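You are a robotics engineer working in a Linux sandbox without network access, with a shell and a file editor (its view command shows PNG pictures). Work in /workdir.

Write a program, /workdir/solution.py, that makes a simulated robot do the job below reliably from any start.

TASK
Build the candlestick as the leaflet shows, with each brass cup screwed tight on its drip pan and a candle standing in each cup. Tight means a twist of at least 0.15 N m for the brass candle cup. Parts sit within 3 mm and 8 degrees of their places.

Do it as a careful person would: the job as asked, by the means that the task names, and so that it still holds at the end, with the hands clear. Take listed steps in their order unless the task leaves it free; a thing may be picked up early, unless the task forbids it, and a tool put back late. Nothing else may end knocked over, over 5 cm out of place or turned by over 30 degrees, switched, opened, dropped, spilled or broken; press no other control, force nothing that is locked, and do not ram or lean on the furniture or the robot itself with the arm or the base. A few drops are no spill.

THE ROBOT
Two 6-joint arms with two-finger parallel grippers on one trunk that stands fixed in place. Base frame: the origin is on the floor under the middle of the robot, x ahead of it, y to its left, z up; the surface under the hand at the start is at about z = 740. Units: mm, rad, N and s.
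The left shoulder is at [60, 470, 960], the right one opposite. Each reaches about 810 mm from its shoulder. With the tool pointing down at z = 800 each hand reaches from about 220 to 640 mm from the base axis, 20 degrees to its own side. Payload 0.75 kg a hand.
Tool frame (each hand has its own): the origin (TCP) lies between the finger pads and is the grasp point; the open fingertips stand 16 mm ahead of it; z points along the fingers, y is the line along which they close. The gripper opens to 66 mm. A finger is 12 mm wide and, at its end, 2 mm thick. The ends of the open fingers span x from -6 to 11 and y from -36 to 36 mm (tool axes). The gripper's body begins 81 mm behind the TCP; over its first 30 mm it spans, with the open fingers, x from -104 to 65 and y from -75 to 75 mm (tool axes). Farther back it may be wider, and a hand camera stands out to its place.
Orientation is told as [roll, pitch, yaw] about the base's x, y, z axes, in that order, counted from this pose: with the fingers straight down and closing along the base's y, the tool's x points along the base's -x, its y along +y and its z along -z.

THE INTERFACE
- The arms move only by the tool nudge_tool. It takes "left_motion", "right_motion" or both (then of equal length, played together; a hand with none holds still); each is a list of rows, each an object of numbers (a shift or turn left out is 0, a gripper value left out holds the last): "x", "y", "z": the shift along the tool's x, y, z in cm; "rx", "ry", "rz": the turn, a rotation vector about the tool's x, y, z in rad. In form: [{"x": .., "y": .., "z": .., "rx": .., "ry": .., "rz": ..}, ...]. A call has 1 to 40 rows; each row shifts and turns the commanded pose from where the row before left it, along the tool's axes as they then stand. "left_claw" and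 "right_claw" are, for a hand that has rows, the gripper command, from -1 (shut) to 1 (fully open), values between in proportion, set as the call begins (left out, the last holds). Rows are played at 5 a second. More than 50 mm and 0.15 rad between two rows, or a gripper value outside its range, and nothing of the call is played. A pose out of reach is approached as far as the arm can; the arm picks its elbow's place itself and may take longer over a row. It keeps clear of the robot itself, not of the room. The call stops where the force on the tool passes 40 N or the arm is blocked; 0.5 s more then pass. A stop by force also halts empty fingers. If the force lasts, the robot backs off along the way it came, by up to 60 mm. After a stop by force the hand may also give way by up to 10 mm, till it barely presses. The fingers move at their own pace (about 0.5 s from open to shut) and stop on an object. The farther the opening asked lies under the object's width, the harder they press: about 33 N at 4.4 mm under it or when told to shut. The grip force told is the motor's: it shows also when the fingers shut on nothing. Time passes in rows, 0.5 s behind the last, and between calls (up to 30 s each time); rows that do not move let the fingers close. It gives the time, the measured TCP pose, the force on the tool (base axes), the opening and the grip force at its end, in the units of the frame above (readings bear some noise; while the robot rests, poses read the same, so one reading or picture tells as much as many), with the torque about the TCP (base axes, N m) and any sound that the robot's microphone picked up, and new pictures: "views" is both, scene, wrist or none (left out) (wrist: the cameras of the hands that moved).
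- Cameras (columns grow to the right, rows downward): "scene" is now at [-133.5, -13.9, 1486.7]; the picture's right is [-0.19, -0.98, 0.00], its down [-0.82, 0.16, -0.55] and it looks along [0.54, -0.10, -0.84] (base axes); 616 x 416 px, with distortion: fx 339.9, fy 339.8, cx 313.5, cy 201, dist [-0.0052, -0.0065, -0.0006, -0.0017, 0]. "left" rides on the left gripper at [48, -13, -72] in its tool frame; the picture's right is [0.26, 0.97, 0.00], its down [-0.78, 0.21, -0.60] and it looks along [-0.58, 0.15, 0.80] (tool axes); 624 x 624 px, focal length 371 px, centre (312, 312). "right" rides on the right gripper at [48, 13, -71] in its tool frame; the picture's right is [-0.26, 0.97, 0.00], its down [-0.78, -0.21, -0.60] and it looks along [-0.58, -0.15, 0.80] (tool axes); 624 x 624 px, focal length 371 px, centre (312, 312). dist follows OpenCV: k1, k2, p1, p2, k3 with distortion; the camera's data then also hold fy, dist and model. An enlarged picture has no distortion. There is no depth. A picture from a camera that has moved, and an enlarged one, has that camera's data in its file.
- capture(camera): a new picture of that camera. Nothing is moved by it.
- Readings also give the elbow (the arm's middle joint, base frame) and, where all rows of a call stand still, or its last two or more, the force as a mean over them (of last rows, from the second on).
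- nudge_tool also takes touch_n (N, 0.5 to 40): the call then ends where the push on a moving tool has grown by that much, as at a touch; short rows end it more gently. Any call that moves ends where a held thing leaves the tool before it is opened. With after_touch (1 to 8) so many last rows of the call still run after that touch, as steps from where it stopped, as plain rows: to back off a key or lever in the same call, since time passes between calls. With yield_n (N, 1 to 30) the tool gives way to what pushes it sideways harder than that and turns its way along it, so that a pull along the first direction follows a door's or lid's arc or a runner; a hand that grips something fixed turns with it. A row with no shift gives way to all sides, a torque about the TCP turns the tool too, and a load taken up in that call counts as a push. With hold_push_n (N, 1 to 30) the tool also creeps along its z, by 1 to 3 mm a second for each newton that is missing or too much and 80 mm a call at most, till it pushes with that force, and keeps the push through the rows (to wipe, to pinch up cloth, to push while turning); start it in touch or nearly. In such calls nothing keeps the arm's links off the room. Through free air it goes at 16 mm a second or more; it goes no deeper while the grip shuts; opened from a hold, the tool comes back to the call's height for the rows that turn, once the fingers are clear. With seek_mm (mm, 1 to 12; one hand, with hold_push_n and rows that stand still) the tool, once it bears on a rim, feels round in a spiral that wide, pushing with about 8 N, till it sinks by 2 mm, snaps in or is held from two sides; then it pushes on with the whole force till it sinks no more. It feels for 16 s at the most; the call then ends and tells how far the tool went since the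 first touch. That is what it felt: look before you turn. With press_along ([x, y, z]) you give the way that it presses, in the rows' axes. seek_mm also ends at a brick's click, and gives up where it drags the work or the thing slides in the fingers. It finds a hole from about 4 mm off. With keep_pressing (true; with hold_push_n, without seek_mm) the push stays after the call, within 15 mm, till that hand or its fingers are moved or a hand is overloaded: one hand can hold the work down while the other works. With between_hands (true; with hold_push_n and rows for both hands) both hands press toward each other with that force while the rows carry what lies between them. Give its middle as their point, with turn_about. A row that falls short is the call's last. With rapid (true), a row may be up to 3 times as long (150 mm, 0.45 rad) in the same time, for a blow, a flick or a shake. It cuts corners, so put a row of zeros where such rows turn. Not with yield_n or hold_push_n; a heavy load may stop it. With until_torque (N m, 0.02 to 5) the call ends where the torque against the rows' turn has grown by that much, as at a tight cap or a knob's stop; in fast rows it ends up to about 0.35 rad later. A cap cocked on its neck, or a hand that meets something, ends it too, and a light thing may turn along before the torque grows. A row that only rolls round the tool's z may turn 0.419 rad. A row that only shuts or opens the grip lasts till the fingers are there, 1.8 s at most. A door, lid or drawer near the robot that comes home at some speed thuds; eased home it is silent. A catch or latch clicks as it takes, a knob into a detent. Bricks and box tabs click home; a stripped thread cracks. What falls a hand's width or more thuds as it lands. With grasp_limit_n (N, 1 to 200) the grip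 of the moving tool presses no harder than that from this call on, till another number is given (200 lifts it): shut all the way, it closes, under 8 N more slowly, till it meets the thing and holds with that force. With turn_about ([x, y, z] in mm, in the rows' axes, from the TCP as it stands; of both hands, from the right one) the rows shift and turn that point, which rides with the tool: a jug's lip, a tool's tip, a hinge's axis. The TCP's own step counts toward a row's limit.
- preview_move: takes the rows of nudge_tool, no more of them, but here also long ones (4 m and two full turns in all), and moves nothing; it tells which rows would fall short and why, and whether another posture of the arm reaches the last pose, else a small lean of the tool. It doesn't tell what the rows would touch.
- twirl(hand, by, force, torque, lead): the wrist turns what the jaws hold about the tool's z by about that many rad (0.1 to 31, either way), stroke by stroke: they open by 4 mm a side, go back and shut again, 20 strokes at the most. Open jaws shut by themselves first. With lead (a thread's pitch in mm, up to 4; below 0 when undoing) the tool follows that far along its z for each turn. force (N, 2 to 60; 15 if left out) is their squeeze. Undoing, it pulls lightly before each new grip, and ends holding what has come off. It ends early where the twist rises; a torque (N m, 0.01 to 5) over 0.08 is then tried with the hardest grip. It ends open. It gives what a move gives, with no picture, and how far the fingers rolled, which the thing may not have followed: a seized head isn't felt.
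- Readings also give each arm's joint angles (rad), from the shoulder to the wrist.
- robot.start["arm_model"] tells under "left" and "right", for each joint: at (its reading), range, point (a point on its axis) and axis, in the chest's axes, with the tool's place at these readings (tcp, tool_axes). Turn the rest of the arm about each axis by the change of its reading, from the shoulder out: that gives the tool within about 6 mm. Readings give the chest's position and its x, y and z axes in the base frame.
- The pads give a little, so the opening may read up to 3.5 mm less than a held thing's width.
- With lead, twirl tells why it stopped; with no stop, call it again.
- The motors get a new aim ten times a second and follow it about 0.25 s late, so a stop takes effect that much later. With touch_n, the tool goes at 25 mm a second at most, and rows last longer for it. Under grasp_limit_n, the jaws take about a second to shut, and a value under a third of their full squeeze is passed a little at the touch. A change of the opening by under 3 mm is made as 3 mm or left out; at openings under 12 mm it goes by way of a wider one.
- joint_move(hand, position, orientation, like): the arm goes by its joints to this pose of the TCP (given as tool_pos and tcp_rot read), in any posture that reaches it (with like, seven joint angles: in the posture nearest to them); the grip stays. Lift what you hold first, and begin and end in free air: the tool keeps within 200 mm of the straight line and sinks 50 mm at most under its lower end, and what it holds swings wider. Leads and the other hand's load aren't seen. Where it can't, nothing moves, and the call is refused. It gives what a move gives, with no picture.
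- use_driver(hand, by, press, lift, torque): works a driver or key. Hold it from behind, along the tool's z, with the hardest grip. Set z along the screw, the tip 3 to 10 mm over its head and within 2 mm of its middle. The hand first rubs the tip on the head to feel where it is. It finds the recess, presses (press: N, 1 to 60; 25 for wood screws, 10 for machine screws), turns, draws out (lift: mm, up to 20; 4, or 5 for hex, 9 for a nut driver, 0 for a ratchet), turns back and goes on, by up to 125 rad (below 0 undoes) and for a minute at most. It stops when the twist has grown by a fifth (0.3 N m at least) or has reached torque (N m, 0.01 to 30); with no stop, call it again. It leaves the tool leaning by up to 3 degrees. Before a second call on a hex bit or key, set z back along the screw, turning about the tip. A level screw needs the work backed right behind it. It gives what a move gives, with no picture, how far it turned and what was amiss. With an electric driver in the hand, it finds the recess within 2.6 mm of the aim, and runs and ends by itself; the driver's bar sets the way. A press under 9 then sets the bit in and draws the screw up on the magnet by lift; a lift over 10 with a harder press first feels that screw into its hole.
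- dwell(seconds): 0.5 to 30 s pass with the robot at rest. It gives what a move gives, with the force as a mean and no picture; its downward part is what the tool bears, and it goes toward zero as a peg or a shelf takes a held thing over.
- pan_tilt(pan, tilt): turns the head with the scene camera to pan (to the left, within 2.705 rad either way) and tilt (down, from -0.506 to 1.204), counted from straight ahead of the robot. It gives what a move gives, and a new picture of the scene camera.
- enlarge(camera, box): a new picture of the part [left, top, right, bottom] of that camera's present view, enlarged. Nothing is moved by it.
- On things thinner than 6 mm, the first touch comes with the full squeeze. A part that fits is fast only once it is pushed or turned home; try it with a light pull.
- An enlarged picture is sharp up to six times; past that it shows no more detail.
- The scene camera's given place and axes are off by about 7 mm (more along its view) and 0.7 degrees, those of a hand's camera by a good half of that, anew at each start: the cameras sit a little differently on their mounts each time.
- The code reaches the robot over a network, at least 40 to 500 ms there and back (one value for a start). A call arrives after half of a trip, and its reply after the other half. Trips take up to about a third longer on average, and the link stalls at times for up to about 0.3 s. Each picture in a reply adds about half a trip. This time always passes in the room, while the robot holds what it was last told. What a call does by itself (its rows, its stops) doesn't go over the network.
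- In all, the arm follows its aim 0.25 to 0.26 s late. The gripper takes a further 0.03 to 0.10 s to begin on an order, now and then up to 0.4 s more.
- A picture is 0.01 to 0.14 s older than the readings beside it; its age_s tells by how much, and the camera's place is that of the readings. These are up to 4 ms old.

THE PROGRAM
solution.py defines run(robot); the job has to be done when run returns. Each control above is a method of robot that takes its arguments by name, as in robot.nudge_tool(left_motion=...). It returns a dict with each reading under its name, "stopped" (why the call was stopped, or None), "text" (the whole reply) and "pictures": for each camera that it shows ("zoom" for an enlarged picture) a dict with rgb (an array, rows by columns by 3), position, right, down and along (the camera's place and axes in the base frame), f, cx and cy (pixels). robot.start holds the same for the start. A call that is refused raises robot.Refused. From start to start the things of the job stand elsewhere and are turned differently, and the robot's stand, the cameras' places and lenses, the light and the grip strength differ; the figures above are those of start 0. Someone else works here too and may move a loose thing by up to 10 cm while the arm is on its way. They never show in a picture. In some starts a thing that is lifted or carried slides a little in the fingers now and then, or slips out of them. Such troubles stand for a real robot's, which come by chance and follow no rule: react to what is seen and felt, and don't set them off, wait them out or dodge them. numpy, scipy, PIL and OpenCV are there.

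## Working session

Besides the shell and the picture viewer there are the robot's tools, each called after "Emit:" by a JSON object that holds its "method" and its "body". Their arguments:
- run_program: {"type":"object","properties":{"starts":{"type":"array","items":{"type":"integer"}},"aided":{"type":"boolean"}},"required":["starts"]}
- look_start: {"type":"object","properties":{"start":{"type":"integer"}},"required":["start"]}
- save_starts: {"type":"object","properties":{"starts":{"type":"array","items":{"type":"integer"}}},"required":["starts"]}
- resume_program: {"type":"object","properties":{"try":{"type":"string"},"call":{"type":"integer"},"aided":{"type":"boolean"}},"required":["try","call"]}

Start 0 reads:
time_s: 0.0
left_tool_pos: [352.7, 28.9, 957.0]
left_tcp_rot: [0.012, 0.009, -0.002]
left_ft_force: [-0.4, -0.2, -0.7]
left_wrist_torque: [-0.04, -0.03, -0.02]
left_gripper_width: 66.0
left_grip_force: 0.0
left_joint angles: [0.984, 0.667, 0.0, 0.911, 0.002, 1.578, 0.983]
left_elbow: [189.0, 275.8, 1159.1]
right_tool_pos: [367.8, -250.5, 1041.6]
right_tcp_rot: [-0.007, 0.007, 0.0]
right_ft_force: [-0.2, -0.2, -0.7]
right_wrist_torque: [0.0, -0.02, -0.03]
right_gripper_width: 66.0
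right_grip_force: 0.1
right_joint angles: [0.62, 0.07, 0.0, 1.548, 0.0, 1.534, 0.618]
right_elbow: [125.0, -423.0, 1254.8]
chest position: [0.0, 0.0, 960.0]
chest axes: [[1.0, 0.0, 0.0], [0.0, 1.0, 0.0], [0.0, 0.0, 1.0]]
head pan, tilt: [-0.187, 0.99]
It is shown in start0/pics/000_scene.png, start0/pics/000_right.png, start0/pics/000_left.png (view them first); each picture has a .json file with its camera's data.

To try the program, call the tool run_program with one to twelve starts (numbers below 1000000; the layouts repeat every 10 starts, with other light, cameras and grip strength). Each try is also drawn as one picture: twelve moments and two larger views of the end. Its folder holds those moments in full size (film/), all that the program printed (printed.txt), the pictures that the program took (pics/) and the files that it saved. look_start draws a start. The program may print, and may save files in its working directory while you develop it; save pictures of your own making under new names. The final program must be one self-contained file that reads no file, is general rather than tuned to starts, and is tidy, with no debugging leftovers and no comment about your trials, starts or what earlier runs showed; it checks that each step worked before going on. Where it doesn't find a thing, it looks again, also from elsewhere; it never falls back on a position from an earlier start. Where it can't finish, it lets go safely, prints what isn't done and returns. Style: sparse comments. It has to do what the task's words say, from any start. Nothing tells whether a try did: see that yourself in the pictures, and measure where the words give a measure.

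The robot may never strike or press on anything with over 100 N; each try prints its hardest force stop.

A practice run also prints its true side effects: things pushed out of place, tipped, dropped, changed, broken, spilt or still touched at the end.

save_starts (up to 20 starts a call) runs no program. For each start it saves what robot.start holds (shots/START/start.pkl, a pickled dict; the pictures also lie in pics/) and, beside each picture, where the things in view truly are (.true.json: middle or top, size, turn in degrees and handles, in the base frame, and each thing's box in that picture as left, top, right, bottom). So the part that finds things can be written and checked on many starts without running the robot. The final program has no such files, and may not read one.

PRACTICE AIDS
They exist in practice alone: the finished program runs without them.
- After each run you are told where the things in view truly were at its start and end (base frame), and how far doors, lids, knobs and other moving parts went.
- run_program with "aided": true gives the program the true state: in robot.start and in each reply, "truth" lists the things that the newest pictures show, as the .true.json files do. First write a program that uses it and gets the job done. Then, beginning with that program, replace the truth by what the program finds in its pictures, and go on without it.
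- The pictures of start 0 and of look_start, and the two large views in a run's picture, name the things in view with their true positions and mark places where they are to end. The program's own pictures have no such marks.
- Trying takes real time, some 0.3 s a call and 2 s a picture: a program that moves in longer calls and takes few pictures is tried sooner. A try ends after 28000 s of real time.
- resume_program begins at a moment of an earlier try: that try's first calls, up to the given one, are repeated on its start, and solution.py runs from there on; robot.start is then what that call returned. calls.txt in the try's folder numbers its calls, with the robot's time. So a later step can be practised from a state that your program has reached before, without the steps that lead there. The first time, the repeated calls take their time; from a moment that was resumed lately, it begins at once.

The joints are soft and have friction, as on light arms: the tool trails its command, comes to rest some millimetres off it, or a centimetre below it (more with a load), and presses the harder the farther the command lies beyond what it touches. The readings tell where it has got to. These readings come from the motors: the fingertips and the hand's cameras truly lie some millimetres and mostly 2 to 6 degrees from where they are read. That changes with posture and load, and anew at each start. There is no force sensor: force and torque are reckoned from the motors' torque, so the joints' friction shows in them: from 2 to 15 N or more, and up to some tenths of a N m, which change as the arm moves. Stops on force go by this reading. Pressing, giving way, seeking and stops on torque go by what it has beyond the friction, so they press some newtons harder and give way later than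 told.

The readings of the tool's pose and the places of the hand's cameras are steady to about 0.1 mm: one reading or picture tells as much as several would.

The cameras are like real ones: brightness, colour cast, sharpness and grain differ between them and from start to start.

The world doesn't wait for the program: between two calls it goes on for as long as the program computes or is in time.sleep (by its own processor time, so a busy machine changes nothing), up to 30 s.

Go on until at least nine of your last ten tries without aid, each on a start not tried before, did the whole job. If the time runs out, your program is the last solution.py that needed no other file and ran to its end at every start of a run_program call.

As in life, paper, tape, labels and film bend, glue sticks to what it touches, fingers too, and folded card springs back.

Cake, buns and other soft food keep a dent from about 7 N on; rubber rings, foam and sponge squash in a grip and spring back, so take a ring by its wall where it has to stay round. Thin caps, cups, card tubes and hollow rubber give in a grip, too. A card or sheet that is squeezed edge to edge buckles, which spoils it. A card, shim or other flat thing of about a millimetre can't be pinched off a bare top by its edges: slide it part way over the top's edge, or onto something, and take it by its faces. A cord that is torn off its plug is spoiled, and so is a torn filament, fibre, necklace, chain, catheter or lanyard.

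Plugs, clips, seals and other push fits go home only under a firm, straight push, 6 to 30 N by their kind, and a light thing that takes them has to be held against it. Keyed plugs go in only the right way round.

```bash
cd /workdir; ls -laR . | head -50; cat start0/pics/*.json; nproc; python3 -V
```

```text
.:
total 16
drwxr-xr-x  4 agent agent 4096 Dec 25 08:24 .
drwxr-xr-x 22 root  root  4096 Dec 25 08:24 ..
drwxr-xr-x  2 agent agent 4096 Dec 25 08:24 pics
drwxr-xr-x  3 agent agent 4096 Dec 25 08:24 start0

./pics:
total 8
drwxr-xr-x 2 agent agent 4096 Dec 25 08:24 .
drwxr-xr-x 4 agent agent 4096 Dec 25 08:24 ..

./start0:
total 12
drwxr-xr-x 3 agent agent 4096 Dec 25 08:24 .
drwxr-xr-x 4 agent agent 4096 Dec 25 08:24 ..
drwxr-xr-x 2 agent agent 4096 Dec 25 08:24 pics

./start0/pics:
total 1324
drwxr-xr-x 2 agent agent   4096 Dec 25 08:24 .
drwxr-xr-x 3 agent agent   4096 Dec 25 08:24 ..
-rw-r--r-- 1 agent agent    194 Jan  1  1970 000_left.json
-rw-r--r-- 1 agent agent 494360 Jan  1  1970 000_left.png
-rw-r--r-- 1 agent agent    199 Jan  1  1970 000_right.json
-rw-r--r-- 1 agent agent 481098 Jan  1  1970 000_right.png
-rw-r--r-- 1 agent agent    278 Jan  1  1970 000_scene.json
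-rw-r--r-- 1 agent agent 353677 Jan  1  1970 000_scene.png
{"position": [303.6, 15.0, 1029.0], "right": [-0.2545, 0.967, 0.0121], "down": [0.7815, 0.1984, 0.5915], "along": [0.5696, 0.1601, -0.8062], "f": 371.1, "cx": 312.0, "cy": 312.0, "age_s": 0.032}{"position": [320.7, -236.8, 1113.6], "right": [0.2559, 0.9666, -0.0096], "down": [0.7809, -0.2009, 0.5914], "along": [0.5698, -0.1589, -0.8063], "f": 371.1, "cx": 312.0, "cy": 312.0, "age_s": 0.024}{"position": [-133.5, -13.9, 1486.7], "right": [-0.1864, -0.9825, 0.0], "down": [-0.821, 0.1558, -0.5493], "along": [0.5397, -0.1024, -0.8356], "f": 339.9, "cx": 313.5, "cy": 201.0, "fy": 339.8, "dist": [-0.0052, -0.0065, -0.0006, -0.0017, 0], "model": "radial", "age_s": 0.025}2
Python 3.13.15
```

View /workdir/start0/pics/000_scene.png

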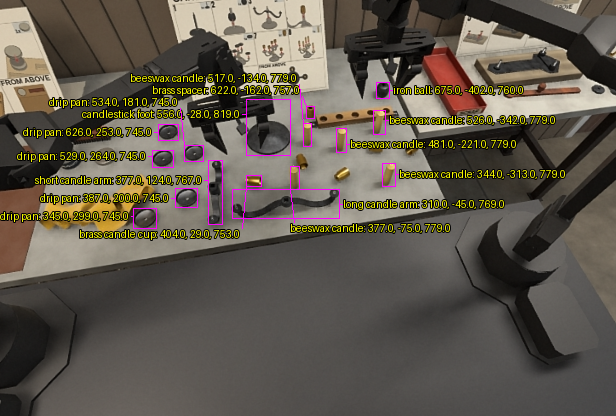

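View /workdir/start0/pics/000_right.png

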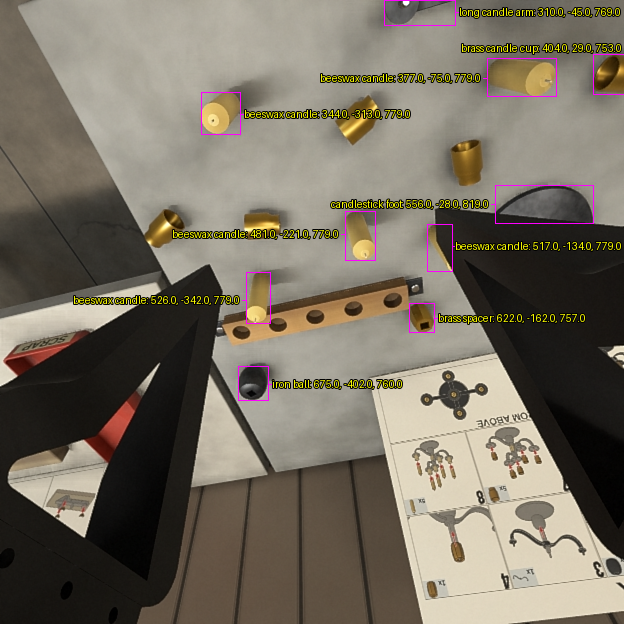

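View /workdir/start0/pics/000_left.png

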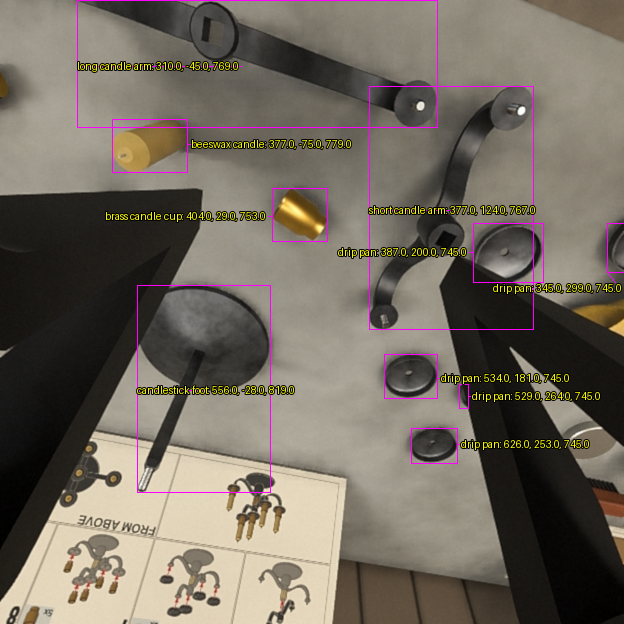

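Emit:
{"method": "save_starts", "body": {"starts": [0,1,2,3,4,5,6,7,8,9,10,11,12,13,14,15,16,17,18,19]}}

```text
shots/0: start.pkl, pics/000_scene.true.json, pics/000_right.true.json, pics/000_left.true.json
shots/1: start.pkl, pics/000_scene.true.json, pics/000_right.true.json, pics/000_left.true.json
shots/2: start.pkl, pics/000_scene.true.json, pics/000_right.true.json, pics/000_left.true.json
shots/3: start.pkl, pics/000_scene.true.json, pics/000_right.true.json, pics/000_left.true.json
shots/4: start.pkl, pics/000_scene.true.json, pics/000_right.true.json, pics/000_left.true.json
shots/5: start.pkl, pics/000_scene.true.json, pics/000_right.true.json, pics/000_left.true.json
shots/6: start.pkl, pics/000_scene.true.json, pics/000_right.true.json, pics/000_left.true.json
shots/7: start.pkl, pics/000_scene.true.json, pics/000_right.true.json, pics/000_left.true.json
shots/8: start.pkl, pics/000_scene.true.json, pics/000_right.true.json, pics/000_left.true.json
shots/9: start.pkl, pics/000_scene.true.json, pics/000_right.true.json, pics/000_left.true.json
shots/10: start.pkl, pics/000_scene.true.json, pics/000_right.true.json, pics/000_left.true.json
shots/11: start.pkl, pics/000_scene.true.json, pics/000_right.true.json, pics/000_left.true.json
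shots/12: start.pkl, pics/000_scene.true.json, pics/000_right.true.json, pics/000_left.true.json
shots/13: start.pkl, pics/000_scene.true.json, pics/000_right.true.json, pics/000_left.true.json
shots/14: start.pkl, pics/000_scene.true.json, pics/000_right.true.json, pics/000_left.true.json
shots/15: start.pkl, pics/000_scene.true.json, pics/000_right.true.json, pics/000_left.true.json
shots/16: start.pkl, pics/000_scene.true.json, pics/000_right.true.json, pics/000_left.true.json
shots/17: start.pkl, pics/000_scene.true.json, pics/000_right.true.json, pics/000_left.true.json
shots/18: start.pkl, pics/000_scene.true.json, pics/000_right.true.json, pics/000_left.true.json
shots/19: start.pkl, pics/000_scene.true.json, pics/000_right.true.json, pics/000_left.true.json
```

Emit:
{"method": "look_start", "body": {"start": 1}}

```text
time_s: 0.0
left_tool_pos: [357.6, 217.6, 1053.7]
left_tcp_rot: [0.007, 0.007, -0.002]
left_ft_force: [-0.1, 0.8, -0.2]
left_wrist_torque: [0.08, 0.02, -0.03]
left_gripper_width: 65.9
left_grip_force: 0.2
left_joint angles: [0.703, 0.11, 0.0, 1.456, 0.0, 1.587, 0.702]
left_elbow: [130.1, 409.9, 1251.8]
right_tool_pos: [277.6, -82.8, 1044.4]
right_tcp_rot: [-0.009, 0.005, 0.002]
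right_ft_force: [0.3, 0.1, 0.4]
right_wrist_torque: [-0.05, -0.01, 0.01]
right_gripper_width: 65.9
right_grip_force: 0.1
right_joint angles: [1.058, 0.304, 0.0, 1.213, 0.002, 1.635, 1.056]
right_elbow: [132.2, -342.0, 1228.0]
chest position: [0.1, -0.2, 960.0]
chest axes: [[1.0, 0.0, 0.0], [0.0, 1.0, 0.0], [0.0, 0.0, 1.0]]
head pan, tilt: [0.393, 0.918]
pictures: runs/002_start1/pics/000_scene.png, runs/002_start1/pics/000_right.png, runs/002_start1/pics/000_left.png
```

```bash
cd /workdir; ls shots/0 shots/0/pics; cat shots/0/pics/000_scene.true.json; python3 -c "
import pickle
d=pickle.load(open('shots/0/start.pkl','rb'))
for k,v in d.items():
    if k=='pictures':
        for c,p in v.items(): print(c,{a:(b if a!='rgb' else b.shape) for a,b in p.items()})
    else: print(k,repr(v))
"; pip list 2>/dev/null; free -g
```

```text
shots/0:
pics
start.pkl

shots/0/pics:
000_left.json
000_left.png
000_left.true.json
000_right.json
000_right.png
000_right.true.json
000_scene.json
000_scene.png
000_scene.true.json
{"time_s": 0.0, "things": [{"name": "candlestick foot", "centre": [556.0, -28.0, 819.0], "size": [128.0, 128.0, 158.0], "yaw": -9.0, "tilt": 0, "foot_top_z": [740.0, 897.0], "box": [246, 99, 290, 155]}, {"name": "iron ball", "centre": [675.0, -402.0, 760.0], "size": [41.0, 41.0, 40.0], "yaw": 21.0, "tilt": 0, "foot_top_z": [740.0, 780.0], "box": [376, 82, 389, 98]}, {"name": "long candle arm", "centre": [310.0, -45.0, 769.0], "size": [260.0, 25.0, 57.0], "yaw": -90.0, "tilt": 0, "foot_top_z": [740.0, 797.0], "box": [232, 189, 339, 218]}, {"name": "brass spacer", "centre": [622.0, -162.0, 757.0], "size": [26.0, 26.0, 34.0], "yaw": -176.0, "tilt": 0, "foot_top_z": [740.0, 774.0], "box": [306, 106, 314, 118]}, {"name": "short candle arm", "centre": [377.0, 124.0, 767.0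], "size": [188.0, 25.0, 55.0], "yaw": 175.0, "tilt": 0, "foot_top_z": [740.0, 795.0], "box": [208, 160, 222, 224]}, {"name": "drip pan", "centre": [345.0, 299.0, 745.0], "size": [52.0, 52.0, 11.0], "yaw": 69.0, "tilt": 0, "foot_top_z": [740.0, 751.0], "box": [133, 208, 156, 228]}, {"name": "beeswax candle", "centre": [377.0, -75.0, 779.0], "size": [21.0, 21.0, 79.0], "yaw": -37.0, "tilt": 0, "foot_top_z": [740.0, 819.0], "box": [290, 166, 299, 189]}, {"name": "drip pan", "centre": [626.0, 253.0, 745.0], "size": [52.0, 52.0, 11.0], "yaw": -19.0, "tilt": 0, "foot_top_z": [740.0, 751.0], "box": [158, 124, 178, 140]}, {"name": "beeswax candle", "centre": [344.0, -313.0, 779.0], "size": [21.0, 21.0, 79.0], "yaw": 104.0, "tilt": 0, "foot_top_z": [740.0, 819.0], "box": [382, 163, 395, 186]}, {"name": "drip pan", "centre": [529.0, 264.0, 745.0], "size": [52.0, 52.0, 11.0], "yaw": 25.0, "tilt": 0, "foot_top_z": [740.0, 751.0], "box": [152, 150, 173, 167]}, {"name": "beeswax candle", "centre": [526.0, -342.0, 779.0], "size": [21.0, 21.0, 79.0], "yaw": -162.0, "tilt": 0, "foot_top_z": [740.0, 819.0], "box": [373, 110, 385, 134]}, {"name": "drip pan", "centre": [387.0, 200.0, 745.0], "size": [52.0, 52.0, 11.0], "yaw": 64.0, "tilt": 0, "foot_top_z": [740.0, 751.0], "box": [175, 188, 197, 207]}, {"name": "beeswax candle", "centre": [481.0, -221.0, 779.0], "size": [21.0, 21.0, 79.0], "yaw": -45.0, "tilt": 0, "foot_top_z": [740.0, 819.0], "box": [336, 128, 346, 152]}, {"name": "drip pan", "centre": [534.0, 181.0, 745.0], "size": [52.0, 52.0, 11.0], "yaw": -3.0, "tilt": 0, "foot_top_z": [740.0, 751.0], "box": [184, 145, 203, 161]}, {"name": "beeswax candle", "centre": [517.0, -134.0, 779.0], "size": [21.0, 21.0, 79.0], "yaw": -18.0, "tilt": 0, "foot_top_z": [740.0, 819.0], "box": [303,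 123, 311, 146]}, {"name": "brass candle cup", "centre": [404.0, 29.0, 753.0], "size": [27.0, 27.0, 34.0], "yaw": -19.0, "tilt": 90, "foot_top_z": [740.0, 767.0], "box": [246, 175, 261, 186]}]}stopped None
text 'time_s: 0.0\nleft_tool_pos: [352.7, 28.9, 957.0]\nleft_tcp_rot: [0.012, 0.009, -0.002]\nleft_ft_force: [-0.4, -0.2, -0.7]\nleft_wrist_torque: [-0.04, -0.03, -0.02]\nleft_gripper_width: 66.0\nleft_grip_force: 0.0\nleft_joint angles: [0.984, 0.667, 0.0, 0.911, 0.002, 1.578, 0.983]\nleft_elbow: [189.0, 275.8, 1159.1]\nright_tool_pos: [367.8, -250.5, 1041.6]\nright_tcp_rot: [-0.007, 0.007, 0.0]\nright_ft_force: [-0.2, -0.2, -0.7]\nright_wrist_torque: [0.0, -0.02, -0.03]\nright_gripper_width: 66.0\nright_grip_force: 0.1\nright_joint angles: [0.62, 0.07, 0.0, 1.548, 0.0, 1.534, 0.618]\nright_elbow: [125.0, -423.0, 1254.8]\nchest position: [0.0, 0.0, 960.0]\nchest axes: [[1.0, 0.0, 0.0], [0.0, 1.0, 0.0], [0.0, 0.0, 1.0]]\nhead pan, tilt: [-0.187, 0.99]'
time_s 0.0
left_tool_pos [352.7, 28.9, 957.0]
left_tcp_rot [0.012, 0.009, -0.002]
left_ft_force [-0.4, -0.2, -0.7]
left_wrist_torque [-0.04, -0.03, -0.02]
left_gripper_width 66.0
left_grip_force 0.0
left_joint angles [0.984, 0.667, 0.0, 0.911, 0.002, 1.578, 0.983]
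left_elbow [189.0, 275.8, 1159.1]
right_tool_pos [367.8, -250.5, 1041.6]
right_tcp_rot [-0.007, 0.007, 0.0]
right_ft_force [-0.2, -0.2, -0.7]
right_wrist_torque [0.0, -0.02, -0.03]
right_gripper_width 66.0
right_grip_force 0.1
right_joint angles [0.62, 0.07, 0.0, 1.548, 0.0, 1.534, 0.618]
right_elbow [125.0, -423.0, 1254.8]
chest position [0.0, 0.0, 960.0]
chest axes [[1.0, 0.0, 0.0], [0.0, 1.0, 0.0], [0.0, 0.0, 1.0]]
head pan, tilt [-0.187, 0.99]
scene {'position': array([-133.5,  -13.9, 1486.7]), 'right': array([-0.1864, -0.9825,  0.    ]), 'down': array([-0.821 ,  0.1558, -0.5493]), 'along': array([ 0.5397, -0.1024, -0.8356]), 'f': 339.9, 'cx': 313.5, 'cy': 201.0, 'fy': 339.8, 'dist': array([-0.0052, -0.0065, -0.0006, -0.0017,  0.    ]), 'model': 'radial', 'age_s': 0.025, 'rgb': (416, 616, 3)}
right {'position': array([ 320.7, -236.8, 1113.6]), 'right': array([ 0.2559,  0.9666, -0.0096]), 'down': array([ 0.7809, -0.2009,  0.5914]), 'along': array([ 0.5698, -0.1589, -0.8063]), 'f': 371.1, 'cx': 312.0, 'cy': 312.0, 'age_s': 0.024, 'rgb': (624, 624, 3)}
left {'position': array([ 303.6,   15. , 1029. ]), 'right': array([-0.2545,  0.967 ,  0.0121]), 'down': array([0.7815, 0.1984, 0.5915]), 'along': array([ 0.5696,  0.1601, -0.8062]), 'f': 371.1, 'cx': 312.0, 'cy': 312.0, 'age_s': 0.032, 'rgb': (624, 624, 3)}
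arm_model {'left': {'at': [0.98471, 0.66689, 0.0, 0.91106, 0.00122, 1.57813, 0.98279], 'range': [[-3.05433, 3.05433], [-1.81514, 1.22173], [0.0, 0.0], [0.03491, 3.10669], [-3.05433, 3.05433], [-1.8326, 2.19911], [-3.05433, 3.05433]], 'point': [[60.0, 470.0, -48.1], [60.0, 470.0, 0.0], [60.0, 470.0, 0.0], [188.5, 276.4, 198.9], [299.1, 109.8, 197.5], [354.4, 26.5, 196.8], [353.5, 27.7, 92.0]], 'axis': [[0.0, 0.0, -1.0], [0.8331, 0.5531, 0.0], [0.0, 0.0, 0.0], [0.8331, 0.5531, 0.0], [-0.5531, 0.8331, 0.0071], [0.8331, 0.5531, -0.0011], [0.009, -0.0114, 0.9999]], 'slides': [False, False, False, False, False, False, False], 'tcp': [352.7, 28.8, -3.0], 'tool_axes': [[-1.0, 0.0011, 0.0082], [0.0012, 0.9999, 0.0114], [-0.0082, 0.0114, -0.9999]]}, 'right': {'at': [0.61959, 0.06964, 0.0, 1.54776, -0.00017, 1.53484, 0.61854], 'range': [[-3.05433, 3.05433], [-1.81514, 1.22173], [0.0, 0.0], [0.03491, 3.10669], [-3.05433, 3.05433], [-1.8326, 2.19911], [-3.05433, 3.05433]], 'point': [[60.0, -470.0, -48.0], [60.0, -470.0, 0.0], [60.0, -470.0, 0.0], [125.3, -423.4, 295.1], [288.0, -307.4, 285.8], [369.3, -249.3, 281.2], [368.4, -250.0, 176.4]], 'axis': [[0.0, 0.0, 1.0], [-0.5808, 0.8141, 0.0], [0.0, 0.0, 0.0], [-0.5808, 0.8141, 0.0], [0.8132, 0.5801, -0.0465], [-0.5808, 0.8141, -0.0002], [-0.0084, -0.0062, -0.9999]], 'slides': [False, False, False, False, False, False, False], 'tcp': [367.7, -250.6, 81.5], 'tool_axes': [[-1.0, -0.0002, 0.0076], [-0.0003, 1.0, -0.0062], [-0.0076, -0.0062, -1.0]]}}
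               total        used        free      shared  buff/cache   available
Mem:               3           0           3           0           0           3
Swap:              0           0           0
```

View /workdir/runs/002_start1/pics/000_scene.png

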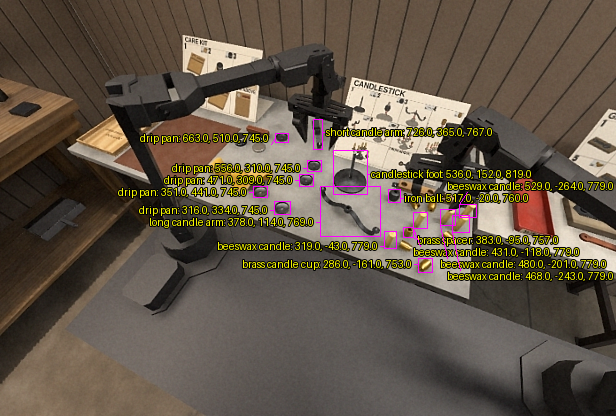

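```bash
cd /workdir; cat > show.py <<'E'
import json,glob,pickle
for s in range(20):
    seen={}
    for c in ['scene','left','right']:
        for t in json.load(open(f'shots/{s}/pics/000_{c}.true.json'))['things']:
            seen[(t['name'],tuple(t['centre']))]=t
    d=pickle.load(open(f'shots/{s}/start.pkl','rb'))
    print('---',s,d['left_tool_pos'],d['right_tool_pos'],d['head pan, tilt'],d['pictures']['scene']['f'],d['pictures']['left']['f'],d['pictures']['left']['rgb'].shape)
    if s<11:
      for k in sorted(seen): t=seen[k]; print('  ',k,t['size'],t['yaw'],t['tilt'],t['foot_top_z'], {a:b for a,b in t.items() if a not in('name','centre','size','yaw','tilt','foot_top_z','box')})
E
python3 show.py; python3 -c "
from PIL import Image
ims=[Image.open(f'shots/{s}/pics/000_scene.png') for s in range(10)]
W=Image.new('RGB',(616*3,416*4))
for i,m in enumerate(ims): W.paste(m,((i%3)*616,(i//3)*416))
W.save('m.png')"
```

```text
--- 0 [352.7, 28.9, 957.0] [367.8, -250.5, 1041.6] [-0.187, 0.99] 339.9 371.1 (624, 624, 3)
   ('beeswax candle', (344.0, -313.0, 779.0)) [21.0, 21.0, 79.0] 104.0 0 [740.0, 819.0] {}
   ('beeswax candle', (377.0, -75.0, 779.0)) [21.0, 21.0, 79.0] -37.0 0 [740.0, 819.0] {}
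   ('beeswax candle', (481.0, -221.0, 779.0)) [21.0, 21.0, 79.0] -45.0 0 [740.0, 819.0] {}
   ('beeswax candle', (517.0, -134.0, 779.0)) [21.0, 21.0, 79.0] -18.0 0 [740.0, 819.0] {}
   ('beeswax candle', (526.0, -342.0, 779.0)) [21.0, 21.0, 79.0] -162.0 0 [740.0, 819.0] {}
   ('brass candle cup', (404.0, 29.0, 753.0)) [27.0, 27.0, 34.0] -19.0 90 [740.0, 767.0] {}
   ('brass spacer', (622.0, -162.0, 757.0)) [26.0, 26.0, 34.0] -176.0 0 [740.0, 774.0] {}
   ('candlestick foot', (556.0, -28.0, 819.0)) [128.0, 128.0, 158.0] -9.0 0 [740.0, 897.0] {}
   ('drip pan', (345.0, 299.0, 745.0)) [52.0, 52.0, 11.0] 69.0 0 [740.0, 751.0] {}
   ('drip pan', (387.0, 200.0, 745.0)) [52.0, 52.0, 11.0] 64.0 0 [740.0, 751.0] {}
   ('drip pan', (529.0, 264.0, 745.0)) [52.0, 52.0, 11.0] 25.0 0 [740.0, 751.0] {}
   ('drip pan', (534.0, 181.0, 745.0)) [52.0, 52.0, 11.0] -3.0 0 [740.0, 751.0] {}
   ('drip pan', (626.0, 253.0, 745.0)) [52.0, 52.0, 11.0] -19.0 0 [740.0, 751.0] {}
   ('iron ball', (675.0, -402.0, 760.0)) [41.0, 41.0, 40.0] 21.0 0 [740.0, 780.0] {}
   ('long candle arm', (310.0, -45.0, 769.0)) [260.0, 25.0, 57.0] -90.0 0 [740.0, 797.0] {}
   ('short candle arm', (377.0, 124.0, 767.0)) [188.0, 25.0, 55.0] 175.0 0 [740.0, 795.0] {}
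--- 1 [357.6, 217.6, 1053.7] [277.6, -82.8, 1044.4] [0.393, 0.918] 256.4 371.1 (624, 624, 3)
   ('beeswax candle', (319.0, -43.0, 779.0)) [21.0, 21.0, 79.0] -9.0 0 [740.0, 819.0] {}
   ('beeswax candle', (431.0, -118.0, 779.0)) [21.0, 21.0, 79.0] 130.0 0 [740.0, 819.0] {}
   ('beeswax candle', (468.0, -243.0, 779.0)) [21.0, 21.0, 79.0] 13.0 0 [740.0, 819.0] {}
   ('beeswax candle', (480.0, -201.0, 779.0)) [21.0, 21.0, 79.0] 49.0 0 [740.0, 819.0] {}
   ('beeswax candle', (529.0, -264.0, 779.0)) [21.0, 21.0, 79.0] -38.0 0 [740.0, 819.0] {}
   ('brass candle cup', (286.0, -161.0, 753.0)) [27.0, 27.0, 34.0] 62.0 90 [740.0, 767.0] {}
   ('brass spacer', (383.0, -95.0, 757.0)) [26.0, 26.0, 34.0] -159.0 0 [740.0, 774.0] {}
   ('candlestick foot', (536.0, 152.0, 819.0)) [128.0, 128.0, 158.0] -73.0 0 [740.0, 897.0] {}
   ('drip pan', (316.0, 334.0, 745.0)) [52.0, 52.0, 11.0] -96.0 0 [740.0, 751.0] {}
   ('drip pan', (351.0, 441.0, 745.0)) [52.0, 52.0, 11.0] -80.0 0 [740.0, 751.0] {}
   ('drip pan', (471.0, 309.0, 745.0)) [52.0, 52.0, 11.0] 38.0 0 [740.0, 751.0] {}
   ('drip pan', (556.0, 310.0, 745.0)) [52.0, 52.0, 11.0] -179.0 0 [740.0, 751.0] {}
   ('drip pan', (663.0, 510.0, 745.0)) [52.0, 52.0, 11.0] -159.0 0 [740.0, 751.0] {}
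   ('iron ball', (517.0, -20.0, 760.0)) [41.0, 41.0, 40.0] -104.0 0 [740.0, 780.0] {}
   ('long candle arm', (378.0, 114.0, 769.0)) [260.0, 25.0, 57.0] 67.0 0 [740.0, 797.0] {}
   ('short candle arm', (726.0, 365.0, 767.0)) [188.0, 25.0, 55.0] 28.0 0 [740.0, 795.0] {}
--- 2 [321.8, 148.2, 1035.5] [345.6, -75.8, 1002.9] [0.059, 0.951] 338.7 371.1 (624, 624, 3)
   ('beeswax candle', (484.0, -284.0, 779.0)) [21.0, 21.0, 79.0] -148.0 0 [740.0, 819.0] {}
   ('beeswax candle', (509.0, -70.0, 779.0)) [21.0, 21.0, 79.0] -98.0 0 [740.0, 819.0] {}
   ('beeswax candle', (597.0, 74.0, 779.0)) [21.0, 21.0, 79.0] 114.0 0 [740.0, 819.0] {}
   ('beeswax candle', (601.0, 23.0, 779.0)) [21.0, 21.0, 79.0] -144.0 0 [740.0, 819.0] {}
   ('beeswax candle', (644.0, -240.0, 779.0)) [21.0, 21.0, 79.0] 122.0 0 [740.0, 819.0] {}
   ('brass candle cup', (522.0, -149.0, 753.0)) [27.0, 27.0, 34.0] -126.0 90 [740.0, 767.0] {}
   ('brass spacer', (529.0, -233.0, 757.0)) [26.0, 26.0, 34.0] 167.0 0 [740.0, 774.0] {}
   ('candlestick foot', (489.0, 87.0, 819.0)) [128.0, 128.0, 158.0] -93.0 0 [740.0, 897.0] {}
   ('drip pan', (325.0, 326.0, 745.0)) [52.0, 52.0, 11.0] 4.0 0 [740.0, 751.0] {}
   ('drip pan', (339.0, 240.0, 745.0)) [52.0, 52.0, 11.0] 174.0 0 [740.0, 751.0] {}
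   ('drip pan', (375.0, 128.0, 745.0)) [52.0, 52.0, 11.0] -178.0 0 [740.0, 751.0] {}
   ('drip pan', (413.0, 327.0, 745.0)) [52.0, 52.0, 11.0] -3.0 0 [740.0, 751.0] {}
   ('drip pan', (555.0, 253.0, 745.0)) [52.0, 52.0, 11.0] -71.0 0 [740.0, 751.0] {}
   ('iron ball', (459.0, -17.0, 760.0)) [41.0, 41.0, 40.0] 1.0 0 [740.0, 780.0] {}
   ('long candle arm', (328.0, -79.0, 769.0)) [260.0, 25.0, 57.0] -103.0 0 [740.0, 797.0] {}
   ('short candle arm', (690.0, 440.0, 767.0)) [188.0, 25.0, 55.0] 49.0 0 [740.0, 795.0] {}
--- 3 [279.3, 78.5, 1080.8] [370.5, -193.7, 984.1] [-0.005, 0.735] 299.8 371.1 (624, 624, 3)
   ('beeswax candle', (395.0, -310.0, 779.0)) [21.0, 21.0, 79.0] -133.0 0 [740.0, 819.0] {}
   ('beeswax candle', (480.0, -372.0, 779.0)) [21.0, 21.0, 79.0] -12.0 0 [740.0, 819.0] {}
   ('beeswax candle', (515.0, -213.0, 779.0)) [21.0, 21.0, 79.0] 179.0 0 [740.0, 819.0] {}
   ('beeswax candle', (567.0, -325.0, 779.0)) [21.0, 21.0, 79.0] -45.0 0 [740.0, 819.0] {}
   ('beeswax candle', (696.0, -86.0, 779.0)) [21.0, 21.0, 79.0] -50.0 0 [740.0, 819.0] {}
   ('brass candle cup', (454.0, -264.0, 753.0)) [27.0, 27.0, 34.0] -176.0 90 [740.0, 767.0] {}
   ('brass spacer', (706.0, -192.0, 757.0)) [26.0, 26.0, 34.0] -45.0 0 [740.0, 774.0] {}
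   ('candlestick foot', (556.0, -15.0, 819.0)) [128.0, 128.0, 158.0] -78.0 0 [740.0, 897.0] {}
   ('drip pan', (366.0, 149.0, 745.0)) [52.0, 52.0, 11.0] 158.0 0 [740.0, 751.0] {}
   ('drip pan', (439.0, 322.0, 745.0)) [52.0, 52.0, 11.0] 0.0 0 [740.0, 751.0] {}
   ('drip pan', (471.0, 135.0, 745.0)) [52.0, 52.0, 11.0] -168.0 0 [740.0, 751.0] {}
   ('drip pan', (552.0, 310.0, 745.0)) [52.0, 52.0, 11.0] -112.0 0 [740.0, 751.0] {}
   ('drip pan', (563.0, 179.0, 745.0)) [52.0, 52.0, 11.0] -101.0 0 [740.0, 751.0] {}
   ('iron ball', (733.0, -261.0, 760.0)) [41.0, 41.0, 40.0] -75.0 0 [740.0, 780.0] {}
   ('long candle arm', (374.0, -46.0, 769.0)) [260.0, 25.0, 57.0] -120.0 0 [740.0, 797.0] {}
   ('short candle arm', (671.0, 298.0, 767.0)) [188.0, 25.0, 55.0] -63.0 0 [740.0, 795.0] {}
--- 4 [278.8, 80.4, 1066.4] [385.5, -223.8, 1024.7] [0.091, 0.827] 277.4 371.1 (624, 624, 3)
   ('beeswax candle', (287.0, -277.0, 779.0)) [21.0, 21.0, 79.0] -40.0 0 [740.0, 819.0] {}
   ('beeswax candle', (390.0, -296.0, 779.0)) [21.0, 21.0, 79.0] 152.0 0 [740.0, 819.0] {}
   ('beeswax candle', (501.0, 83.0, 779.0)) [21.0, 21.0, 79.0] -56.0 0 [740.0, 819.0] {}
   ('beeswax candle', (600.0, -63.0, 779.0)) [21.0, 21.0, 79.0] 20.0 0 [740.0, 819.0] {}
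   ('beeswax candle', (714.0, -303.0, 779.0)) [21.0, 21.0, 79.0] 37.0 0 [740.0, 819.0] {}
   ('brass candle cup', (373.0, 117.0, 753.0)) [27.0, 27.0, 34.0] -45.0 90 [740.0, 767.0] {}
   ('brass spacer', (467.0, -115.0, 757.0)) [26.0, 26.0, 34.0] 50.0 0 [740.0, 774.0] {}
   ('candlestick foot', (487.0, -15.0, 819.0)) [128.0, 128.0, 158.0] -88.0 0 [740.0, 897.0] {}
   ('drip pan', (289.0, 168.0, 745.0)) [52.0, 52.0, 11.0] -140.0 0 [740.0, 751.0] {}
   ('drip pan', (381.0, 299.0, 745.0)) [52.0, 52.0, 11.0] -38.0 0 [740.0, 751.0] {}
   ('drip pan', (512.0, 287.0, 745.0)) [52.0, 52.0, 11.0] -112.0 0 [740.0, 751.0] {}
   ('drip pan', (537.0, 190.0, 745.0)) [52.0, 52.0, 11.0] -22.0 0 [740.0, 751.0] {}
   ('drip pan', (608.0, 334.0, 745.0)) [52.0, 52.0, 11.0] 48.0 0 [740.0, 751.0] {}
   ('iron ball', (376.0, -31.0, 760.0)) [41.0, 41.0, 40.0] 141.0 0 [740.0, 780.0] {}
   ('long candle arm', (307.0, -26.0, 769.0)) [260.0, 25.0, 57.0] -88.0 0 [740.0, 797.0] {}
   ('short candle arm', (628.0, 161.0, 767.0)) [188.0, 25.0, 55.0] 72.0 0 [740.0, 795.0] {}
--- 5 [360.5, 212.9, 993.9] [342.0, -89.9, 998.3] [0.134, 0.866] 329.0 371.1 (624, 624, 3)
   ('beeswax candle', (367.0, 78.0, 779.0)) [21.0, 21.0, 79.0] -141.0 0 [740.0, 819.0] {}
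   ('beeswax candle', (428.0, -250.0, 779.0)) [21.0, 21.0, 79.0] 94.0 0 [740.0, 819.0] {}
   ('beeswax candle', (453.0, 0.0, 779.0)) [21.0, 21.0, 79.0] 68.0 0 [740.0, 819.0] {}
   ('beeswax candle', (469.0, -58.0, 779.0)) [21.0, 21.0, 79.0] -73.0 0 [740.0, 819.0] {}
   ('beeswax candle', (535.0, -27.0, 779.0)) [21.0, 21.0, 79.0] 71.0 0 [740.0, 819.0] {}
   ('brass candle cup', (305.0, -269.0, 753.0)) [27.0, 27.0, 34.0] 89.0 90 [740.0, 767.0] {}
   ('brass spacer', (691.0, -145.0, 757.0)) [26.0, 26.0, 34.0] 103.0 0 [740.0, 774.0] {}
   ('candlestick foot', (571.0, 80.0, 819.0)) [128.0, 128.0, 158.0] -103.0 0 [740.0, 897.0] {}
   ('drip pan', (305.0, 238.0, 745.0)) [52.0, 52.0, 11.0] 166.0 0 [740.0, 751.0] {}
   ('drip pan', (395.0, 241.0, 745.0)) [52.0, 52.0, 11.0] 123.0 0 [740.0, 751.0] {}
   ('drip pan', (508.0, 395.0, 745.0)) [52.0, 52.0, 11.0] 28.0 0 [740.0, 751.0] {}
   ('drip pan', (513.0, 260.0, 745.0)) [52.0, 52.0, 11.0] 162.0 0 [740.0, 751.0] {}
   ('drip pan', (613.0, 221.0, 745.0)) [52.0, 52.0, 11.0] -58.0 0 [740.0, 751.0] {}
   ('iron ball', (509.0, -205.0, 760.0)) [41.0, 41.0, 40.0] 97.0 0 [740.0, 780.0] {}
   ('long candle arm', (305.0, 47.0, 769.0)) [260.0, 25.0, 57.0] 93.0 0 [740.0, 797.0] {}
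   ('short candle arm', (611.0, 401.0, 767.0)) [188.0, 25.0, 55.0] 105.0 0 [740.0, 795.0] {}
--- 6 [313.5, 165.2, 1046.9] [269.4, -108.1, 1074.9] [-0.101, 0.768] 305.9 371.1 (624, 624, 3)
   ('beeswax candle', (293.0, -166.0, 779.0)) [21.0, 21.0, 79.0] -11.0 0 [740.0, 819.0] {}
   ('beeswax candle', (421.0, 253.0, 779.0)) [21.0, 21.0, 79.0] -108.0 0 [740.0, 819.0] {}
   ('beeswax candle', (517.0, -75.0, 779.0)) [21.0, 21.0, 79.0] -142.0 0 [740.0, 819.0] {}
   ('beeswax candle', (653.0, -142.0, 779.0)) [21.0, 21.0, 79.0] -84.0 0 [740.0, 819.0] {}
   ('beeswax candle', (713.0, -192.0, 779.0)) [21.0, 21.0, 79.0] 12.0 0 [740.0, 819.0] {}
   ('brass candle cup', (398.0, 101.0, 753.0)) [27.0, 27.0, 34.0] 169.0 90 [740.0, 767.0] {}
   ('brass spacer', (284.0, -216.0, 757.0)) [26.0, 26.0, 34.0] -99.0 0 [740.0, 774.0] {}
   ('candlestick foot', (513.0, 58.0, 819.0)) [128.0, 128.0, 158.0] -8.0 0 [740.0, 897.0] {}
   ('drip pan', (292.0, 337.0, 745.0)) [52.0, 52.0, 11.0] -94.0 0 [740.0, 751.0] {}
   ('drip pan', (459.0, 333.0, 745.0)) [52.0, 52.0, 11.0] -131.0 0 [740.0, 751.0] {}
   ('drip pan', (556.0, 456.0, 745.0)) [52.0, 52.0, 11.0] -173.0 0 [740.0, 751.0] {}
   ('drip pan', (557.0, 329.0, 745.0)) [52.0, 52.0, 11.0] 64.0 0 [740.0, 751.0] {}
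   ('drip pan', (650.0, 330.0, 745.0)) [52.0, 52.0, 11.0] -106.0 0 [740.0, 751.0] {}
   ('iron ball', (389.0, -83.0, 760.0)) [41.0, 41.0, 40.0] -83.0 0 [740.0, 780.0] {}
   ('long candle arm', (344.0, 152.0, 769.0)) [260.0, 25.0, 57.0] -89.0 0 [740.0, 797.0] {}
   ('short candle arm', (569.0, 194.0, 767.0)) [188.0, 25.0, 55.0] -161.0 0 [740.0, 795.0] {}
--- 7 [395.4, 242.6, 1033.8] [279.9, -75.1, 1078.1] [0.187, 0.859] 299.2 371.1 (624, 624, 3)
   ('beeswax candle', (423.0, -31.0, 779.0)) [21.0, 21.0, 79.0] -16.0 0 [740.0, 819.0] {}
   ('beeswax candle', (462.0, -190.0, 779.0)) [21.0, 21.0, 79.0] 175.0 0 [740.0, 819.0] {}
   ('beeswax candle', (504.0, 54.0, 779.0)) [21.0, 21.0, 79.0] -68.0 0 [740.0, 819.0] {}
   ('beeswax candle', (573.0, 83.0, 779.0)) [21.0, 21.0, 79.0] -117.0 0 [740.0, 819.0] {}
   ('beeswax candle', (629.0, 65.0, 779.0)) [21.0, 21.0, 79.0] -11.0 0 [740.0, 819.0] {}
   ('brass candle cup', (469.0, -21.0, 753.0)) [27.0, 27.0, 34.0] 0.0 90 [740.0, 767.0] {}
   ('brass spacer', (444.0, -131.0, 757.0)) [26.0, 26.0, 34.0] 49.0 0 [740.0, 774.0] {}
   ('candlestick foot', (549.0, 200.0, 819.0)) [128.0, 128.0, 158.0] 4.0 0 [740.0, 897.0] {}
   ('drip pan', (258.0, 475.0, 745.0)) [52.0, 52.0, 11.0] -65.0 0 [740.0, 751.0] {}
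   ('drip pan', (382.0, 340.0, 745.0)) [52.0, 52.0, 11.0] 176.0 0 [740.0, 751.0] {}
   ('drip pan', (409.0, 148.0, 745.0)) [52.0, 52.0, 11.0] -166.0 0 [740.0, 751.0] {}
   ('drip pan', (427.0, 243.0, 745.0)) [52.0, 52.0, 11.0] 69.0 0 [740.0, 751.0] {}
   ('drip pan', (575.0, 318.0, 745.0)) [52.0, 52.0, 11.0] -112.0 0 [740.0, 751.0] {}
   ('iron ball', (513.0, -133.0, 760.0)) [41.0, 41.0, 40.0] 132.0 0 [740.0, 780.0] {}
   ('long candle arm', (309.0, 80.0, 769.0)) [260.0, 25.0, 57.0] -90.0 0 [740.0, 797.0] {}
   ('short candle arm', (762.0, 381.0, 767.0)) [188.0, 25.0, 55.0] -32.0 0 [740.0, 795.0] {}
--- 8 [350.7, 41.8, 955.5] [427.3, -331.6, 1024.8] [-0.197, 0.876] 319.0 371.1 (624, 624, 3)
   ('beeswax candle', (294.0, -341.0, 779.0)) [21.0, 21.0, 79.0] -58.0 0 [740.0, 819.0] {}
   ('beeswax candle', (404.0, -249.0, 779.0)) [21.0, 21.0, 79.0] -34.0 0 [740.0, 819.0] {}
   ('beeswax candle', (440.0, -205.0, 779.0)) [21.0, 21.0, 79.0] -86.0 0 [740.0, 819.0] {}
   ('beeswax candle', (443.0, -321.0, 779.0)) [21.0, 21.0, 79.0] -99.0 0 [740.0, 819.0] {}
   ('beeswax candle', (617.0, -88.0, 779.0)) [21.0, 21.0, 79.0] 167.0 0 [740.0, 819.0] {}
   ('brass candle cup', (363.0, -136.0, 753.0)) [27.0, 27.0, 34.0] 75.0 90 [740.0, 767.0] {}
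   ('brass spacer', (317.0, -453.0, 757.0)) [26.0, 26.0, 34.0] 73.0 0 [740.0, 774.0] {}
   ('candlestick foot', (487.0, -88.0, 819.0)) [128.0, 128.0, 158.0] -91.0 0 [740.0, 897.0] {}
   ('drip pan', (305.0, 163.0, 745.0)) [52.0, 52.0, 11.0] 26.0 0 [740.0, 751.0] {}
   ('drip pan', (406.0, 156.0, 745.0)) [52.0, 52.0, 11.0] 59.0 0 [740.0, 751.0] {}
   ('drip pan', (410.0, 29.0, 745.0)) [52.0, 52.0, 11.0] -18.0 0 [740.0, 751.0] {}
   ('drip pan', (413.0, 242.0, 745.0)) [52.0, 52.0, 11.0] -92.0 0 [740.0, 751.0] {}
   ('drip pan', (489.0, 173.0, 745.0)) [52.0, 52.0, 11.0] 76.0 0 [740.0, 751.0] {}
   ('iron ball', (664.0, -411.0, 760.0)) [41.0, 41.0, 40.0] 66.0 0 [740.0, 780.0] {}
   ('long candle arm', (297.0, -78.0, 769.0)) [260.0, 25.0, 57.0] -88.0 0 [740.0, 797.0] {}
   ('short candle arm', (600.0, 87.0, 767.0)) [188.0, 25.0, 55.0] 68.0 0 [740.0, 795.0] {}
--- 9 [353.9, 1.7, 955.2] [445.1, -389.1, 1019.5] [-0.33, 0.866] 326.9 371.1 (624, 624, 3)
   ('beeswax candle', (283.0, -451.0, 779.0)) [21.0, 21.0, 79.0] -32.0 0 [740.0, 819.0] {}
   ('beeswax candle', (516.0, -359.0, 779.0)) [21.0, 21.0, 79.0] 78.0 0 [740.0, 819.0] {}
   ('beeswax candle', (631.0, 25.0, 779.0)) [21.0, 21.0, 79.0] -37.0 0 [740.0, 819.0] {}
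   ('beeswax candle', (655.0, -343.0, 779.0)) [21.0, 21.0, 79.0] 175.0 0 [740.0, 819.0] {}
   ('beeswax candle', (672.0, -472.0, 779.0)) [21.0, 21.0, 79.0] -22.0 0 [740.0, 819.0] {}
   ('brass candle cup', (348.0, -104.0, 753.0)) [27.0, 27.0, 34.0] -71.0 90 [740.0, 767.0] {}
   ('brass spacer', (469.0, -278.0, 757.0)) [26.0, 26.0, 34.0] 170.0 0 [740.0, 774.0] {}
   ('candlestick foot', (481.0, -106.0, 819.0)) [128.0, 128.0, 158.0] -93.0 0 [740.0, 897.0] {}
   ('drip pan', (308.0, 240.0, 745.0)) [52.0, 52.0, 11.0] 17.0 0 [740.0, 751.0] {}
   ('drip pan', (413.0, 43.0, 745.0)) [52.0, 52.0, 11.0] 8.0 0 [740.0, 751.0] {}
   ('drip pan', (471.0, 190.0, 745.0)) [52.0, 52.0, 11.0] 69.0 0 [740.0, 751.0] {}
   ('drip pan', (536.0, 11.0, 745.0)) [52.0, 52.0, 11.0] -94.0 0 [740.0, 751.0] {}
   ('drip pan', (570.0, 164.0, 745.0)) [52.0, 52.0, 11.0] 13.0 0 [740.0, 751.0] {}
   ('iron ball', (606.0, -159.0, 760.0)) [41.0, 41.0, 40.0] 160.0 0 [740.0, 780.0] {}
   ('long candle arm', (269.0, -146.0, 769.0)) [260.0, 25.0, 57.0] -90.0 0 [740.0, 797.0] {}
   ('short candle arm', (690.0, 244.0, 767.0)) [188.0, 25.0, 55.0] -106.0 0 [740.0, 795.0] {}
--- 10 [349.7, 51.7, 957.4] [344.3, -238.2, 1072.1] [-0.021, 0.934] 335.6 371.1 (624, 624, 3)
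   ('beeswax candle', (344.0, -312.0, 779.0)) [21.0, 21.0, 79.0] 104.0 0 [740.0, 819.0] {}
   ('beeswax candle', (377.0, -75.0, 779.0)) [21.0, 21.0, 79.0] -37.0 0 [740.0, 819.0] {}
   ('beeswax candle', (481.0, -221.0, 779.0)) [21.0, 21.0, 79.0] -45.0 0 [740.0, 819.0] {}
   ('beeswax candle', (517.0, -134.0, 779.0)) [21.0, 21.0, 79.0] -18.0 0 [740.0, 819.0] {}
   ('beeswax candle', (526.0, -342.0, 779.0)) [21.0, 21.0, 79.0] -162.0 0 [740.0, 819.0] {}
   ('brass candle cup', (404.0, 29.0, 753.0)) [27.0, 27.0, 34.0] -19.0 90 [740.0, 767.0] {}
   ('brass spacer', (622.0, -161.0, 757.0)) [26.0, 26.0, 34.0] -176.0 0 [740.0, 774.0] {}
   ('candlestick foot', (556.0, -27.0, 819.0)) [128.0, 128.0, 158.0] -9.0 0 [740.0, 897.0] {}
   ('drip pan', (345.0, 299.0, 745.0)) [52.0, 52.0, 11.0] 69.0 0 [740.0, 751.0] {}
   ('drip pan', (387.0, 200.0, 745.0)) [52.0, 52.0, 11.0] 64.0 0 [740.0, 751.0] {}
   ('drip pan', (529.0, 264.0, 745.0)) [52.0, 52.0, 11.0] 25.0 0 [740.0, 751.0] {}
   ('drip pan', (534.0, 181.0, 745.0)) [52.0, 52.0, 11.0] -3.0 0 [740.0, 751.0] {}
   ('drip pan', (626.0, 253.0, 745.0)) [52.0, 52.0, 11.0] -19.0 0 [740.0, 751.0] {}
   ('iron ball', (675.0, -402.0, 760.0)) [41.0, 41.0, 40.0] 21.0 0 [740.0, 780.0] {}
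   ('long candle arm', (310.0, -45.0, 769.0)) [260.0, 25.0, 57.0] -90.0 0 [740.0, 797.0] {}
   ('short candle arm', (377.0, 124.0, 767.0)) [188.0, 25.0, 55.0] 175.0 0 [740.0, 795.0] {}
--- 11 [357.3, 217.9, 1066.0] [328.1, -133.0, 1056.4] [0.276, 1.0] 306.8 371.1 (624, 624, 3)
--- 12 [341.1, 242.5, 1080.2] [282.4, -66.4, 1065.6] [0.044, 0.915] 258.1 371.1 (624, 624, 3)
--- 13 [346.2, 73.0, 978.7] [375.8, -270.7, 1078.5] [-0.141, 0.925] 264.1 371.1 (624, 624, 3)
--- 14 [350.3, 50.7, 1031.0] [392.8, -273.9, 1027.8] [-0.136, 0.908] 325.4 371.1 (624, 624, 3)
--- 15 [360.1, 213.3, 1034.1] [343.8, -84.3, 1029.3] [-0.134, 0.918] 269.3 371.1 (624, 624, 3)
--- 16 [361.5, 210.7, 996.6] [329.9, -128.5, 1043.7] [0.124, 0.815] 336.0 371.1 (624, 624, 3)
--- 17 [410.2, 248.5, 1008.5] [282.0, -67.4, 1080.8] [0.08, 0.944] 311.6 371.1 (624, 624, 3)
--- 18 [346.5, 72.4, 1001.5] [348.8, -230.6, 1040.3] [-0.173, 1.03] 306.2 371.1 (624, 624, 3)
--- 19 [351.2, 43.7, 956.5] [328.2, -357.2, 1016.7] [-0.131, 0.958] 255.6 371.1 (624, 624, 3)
```

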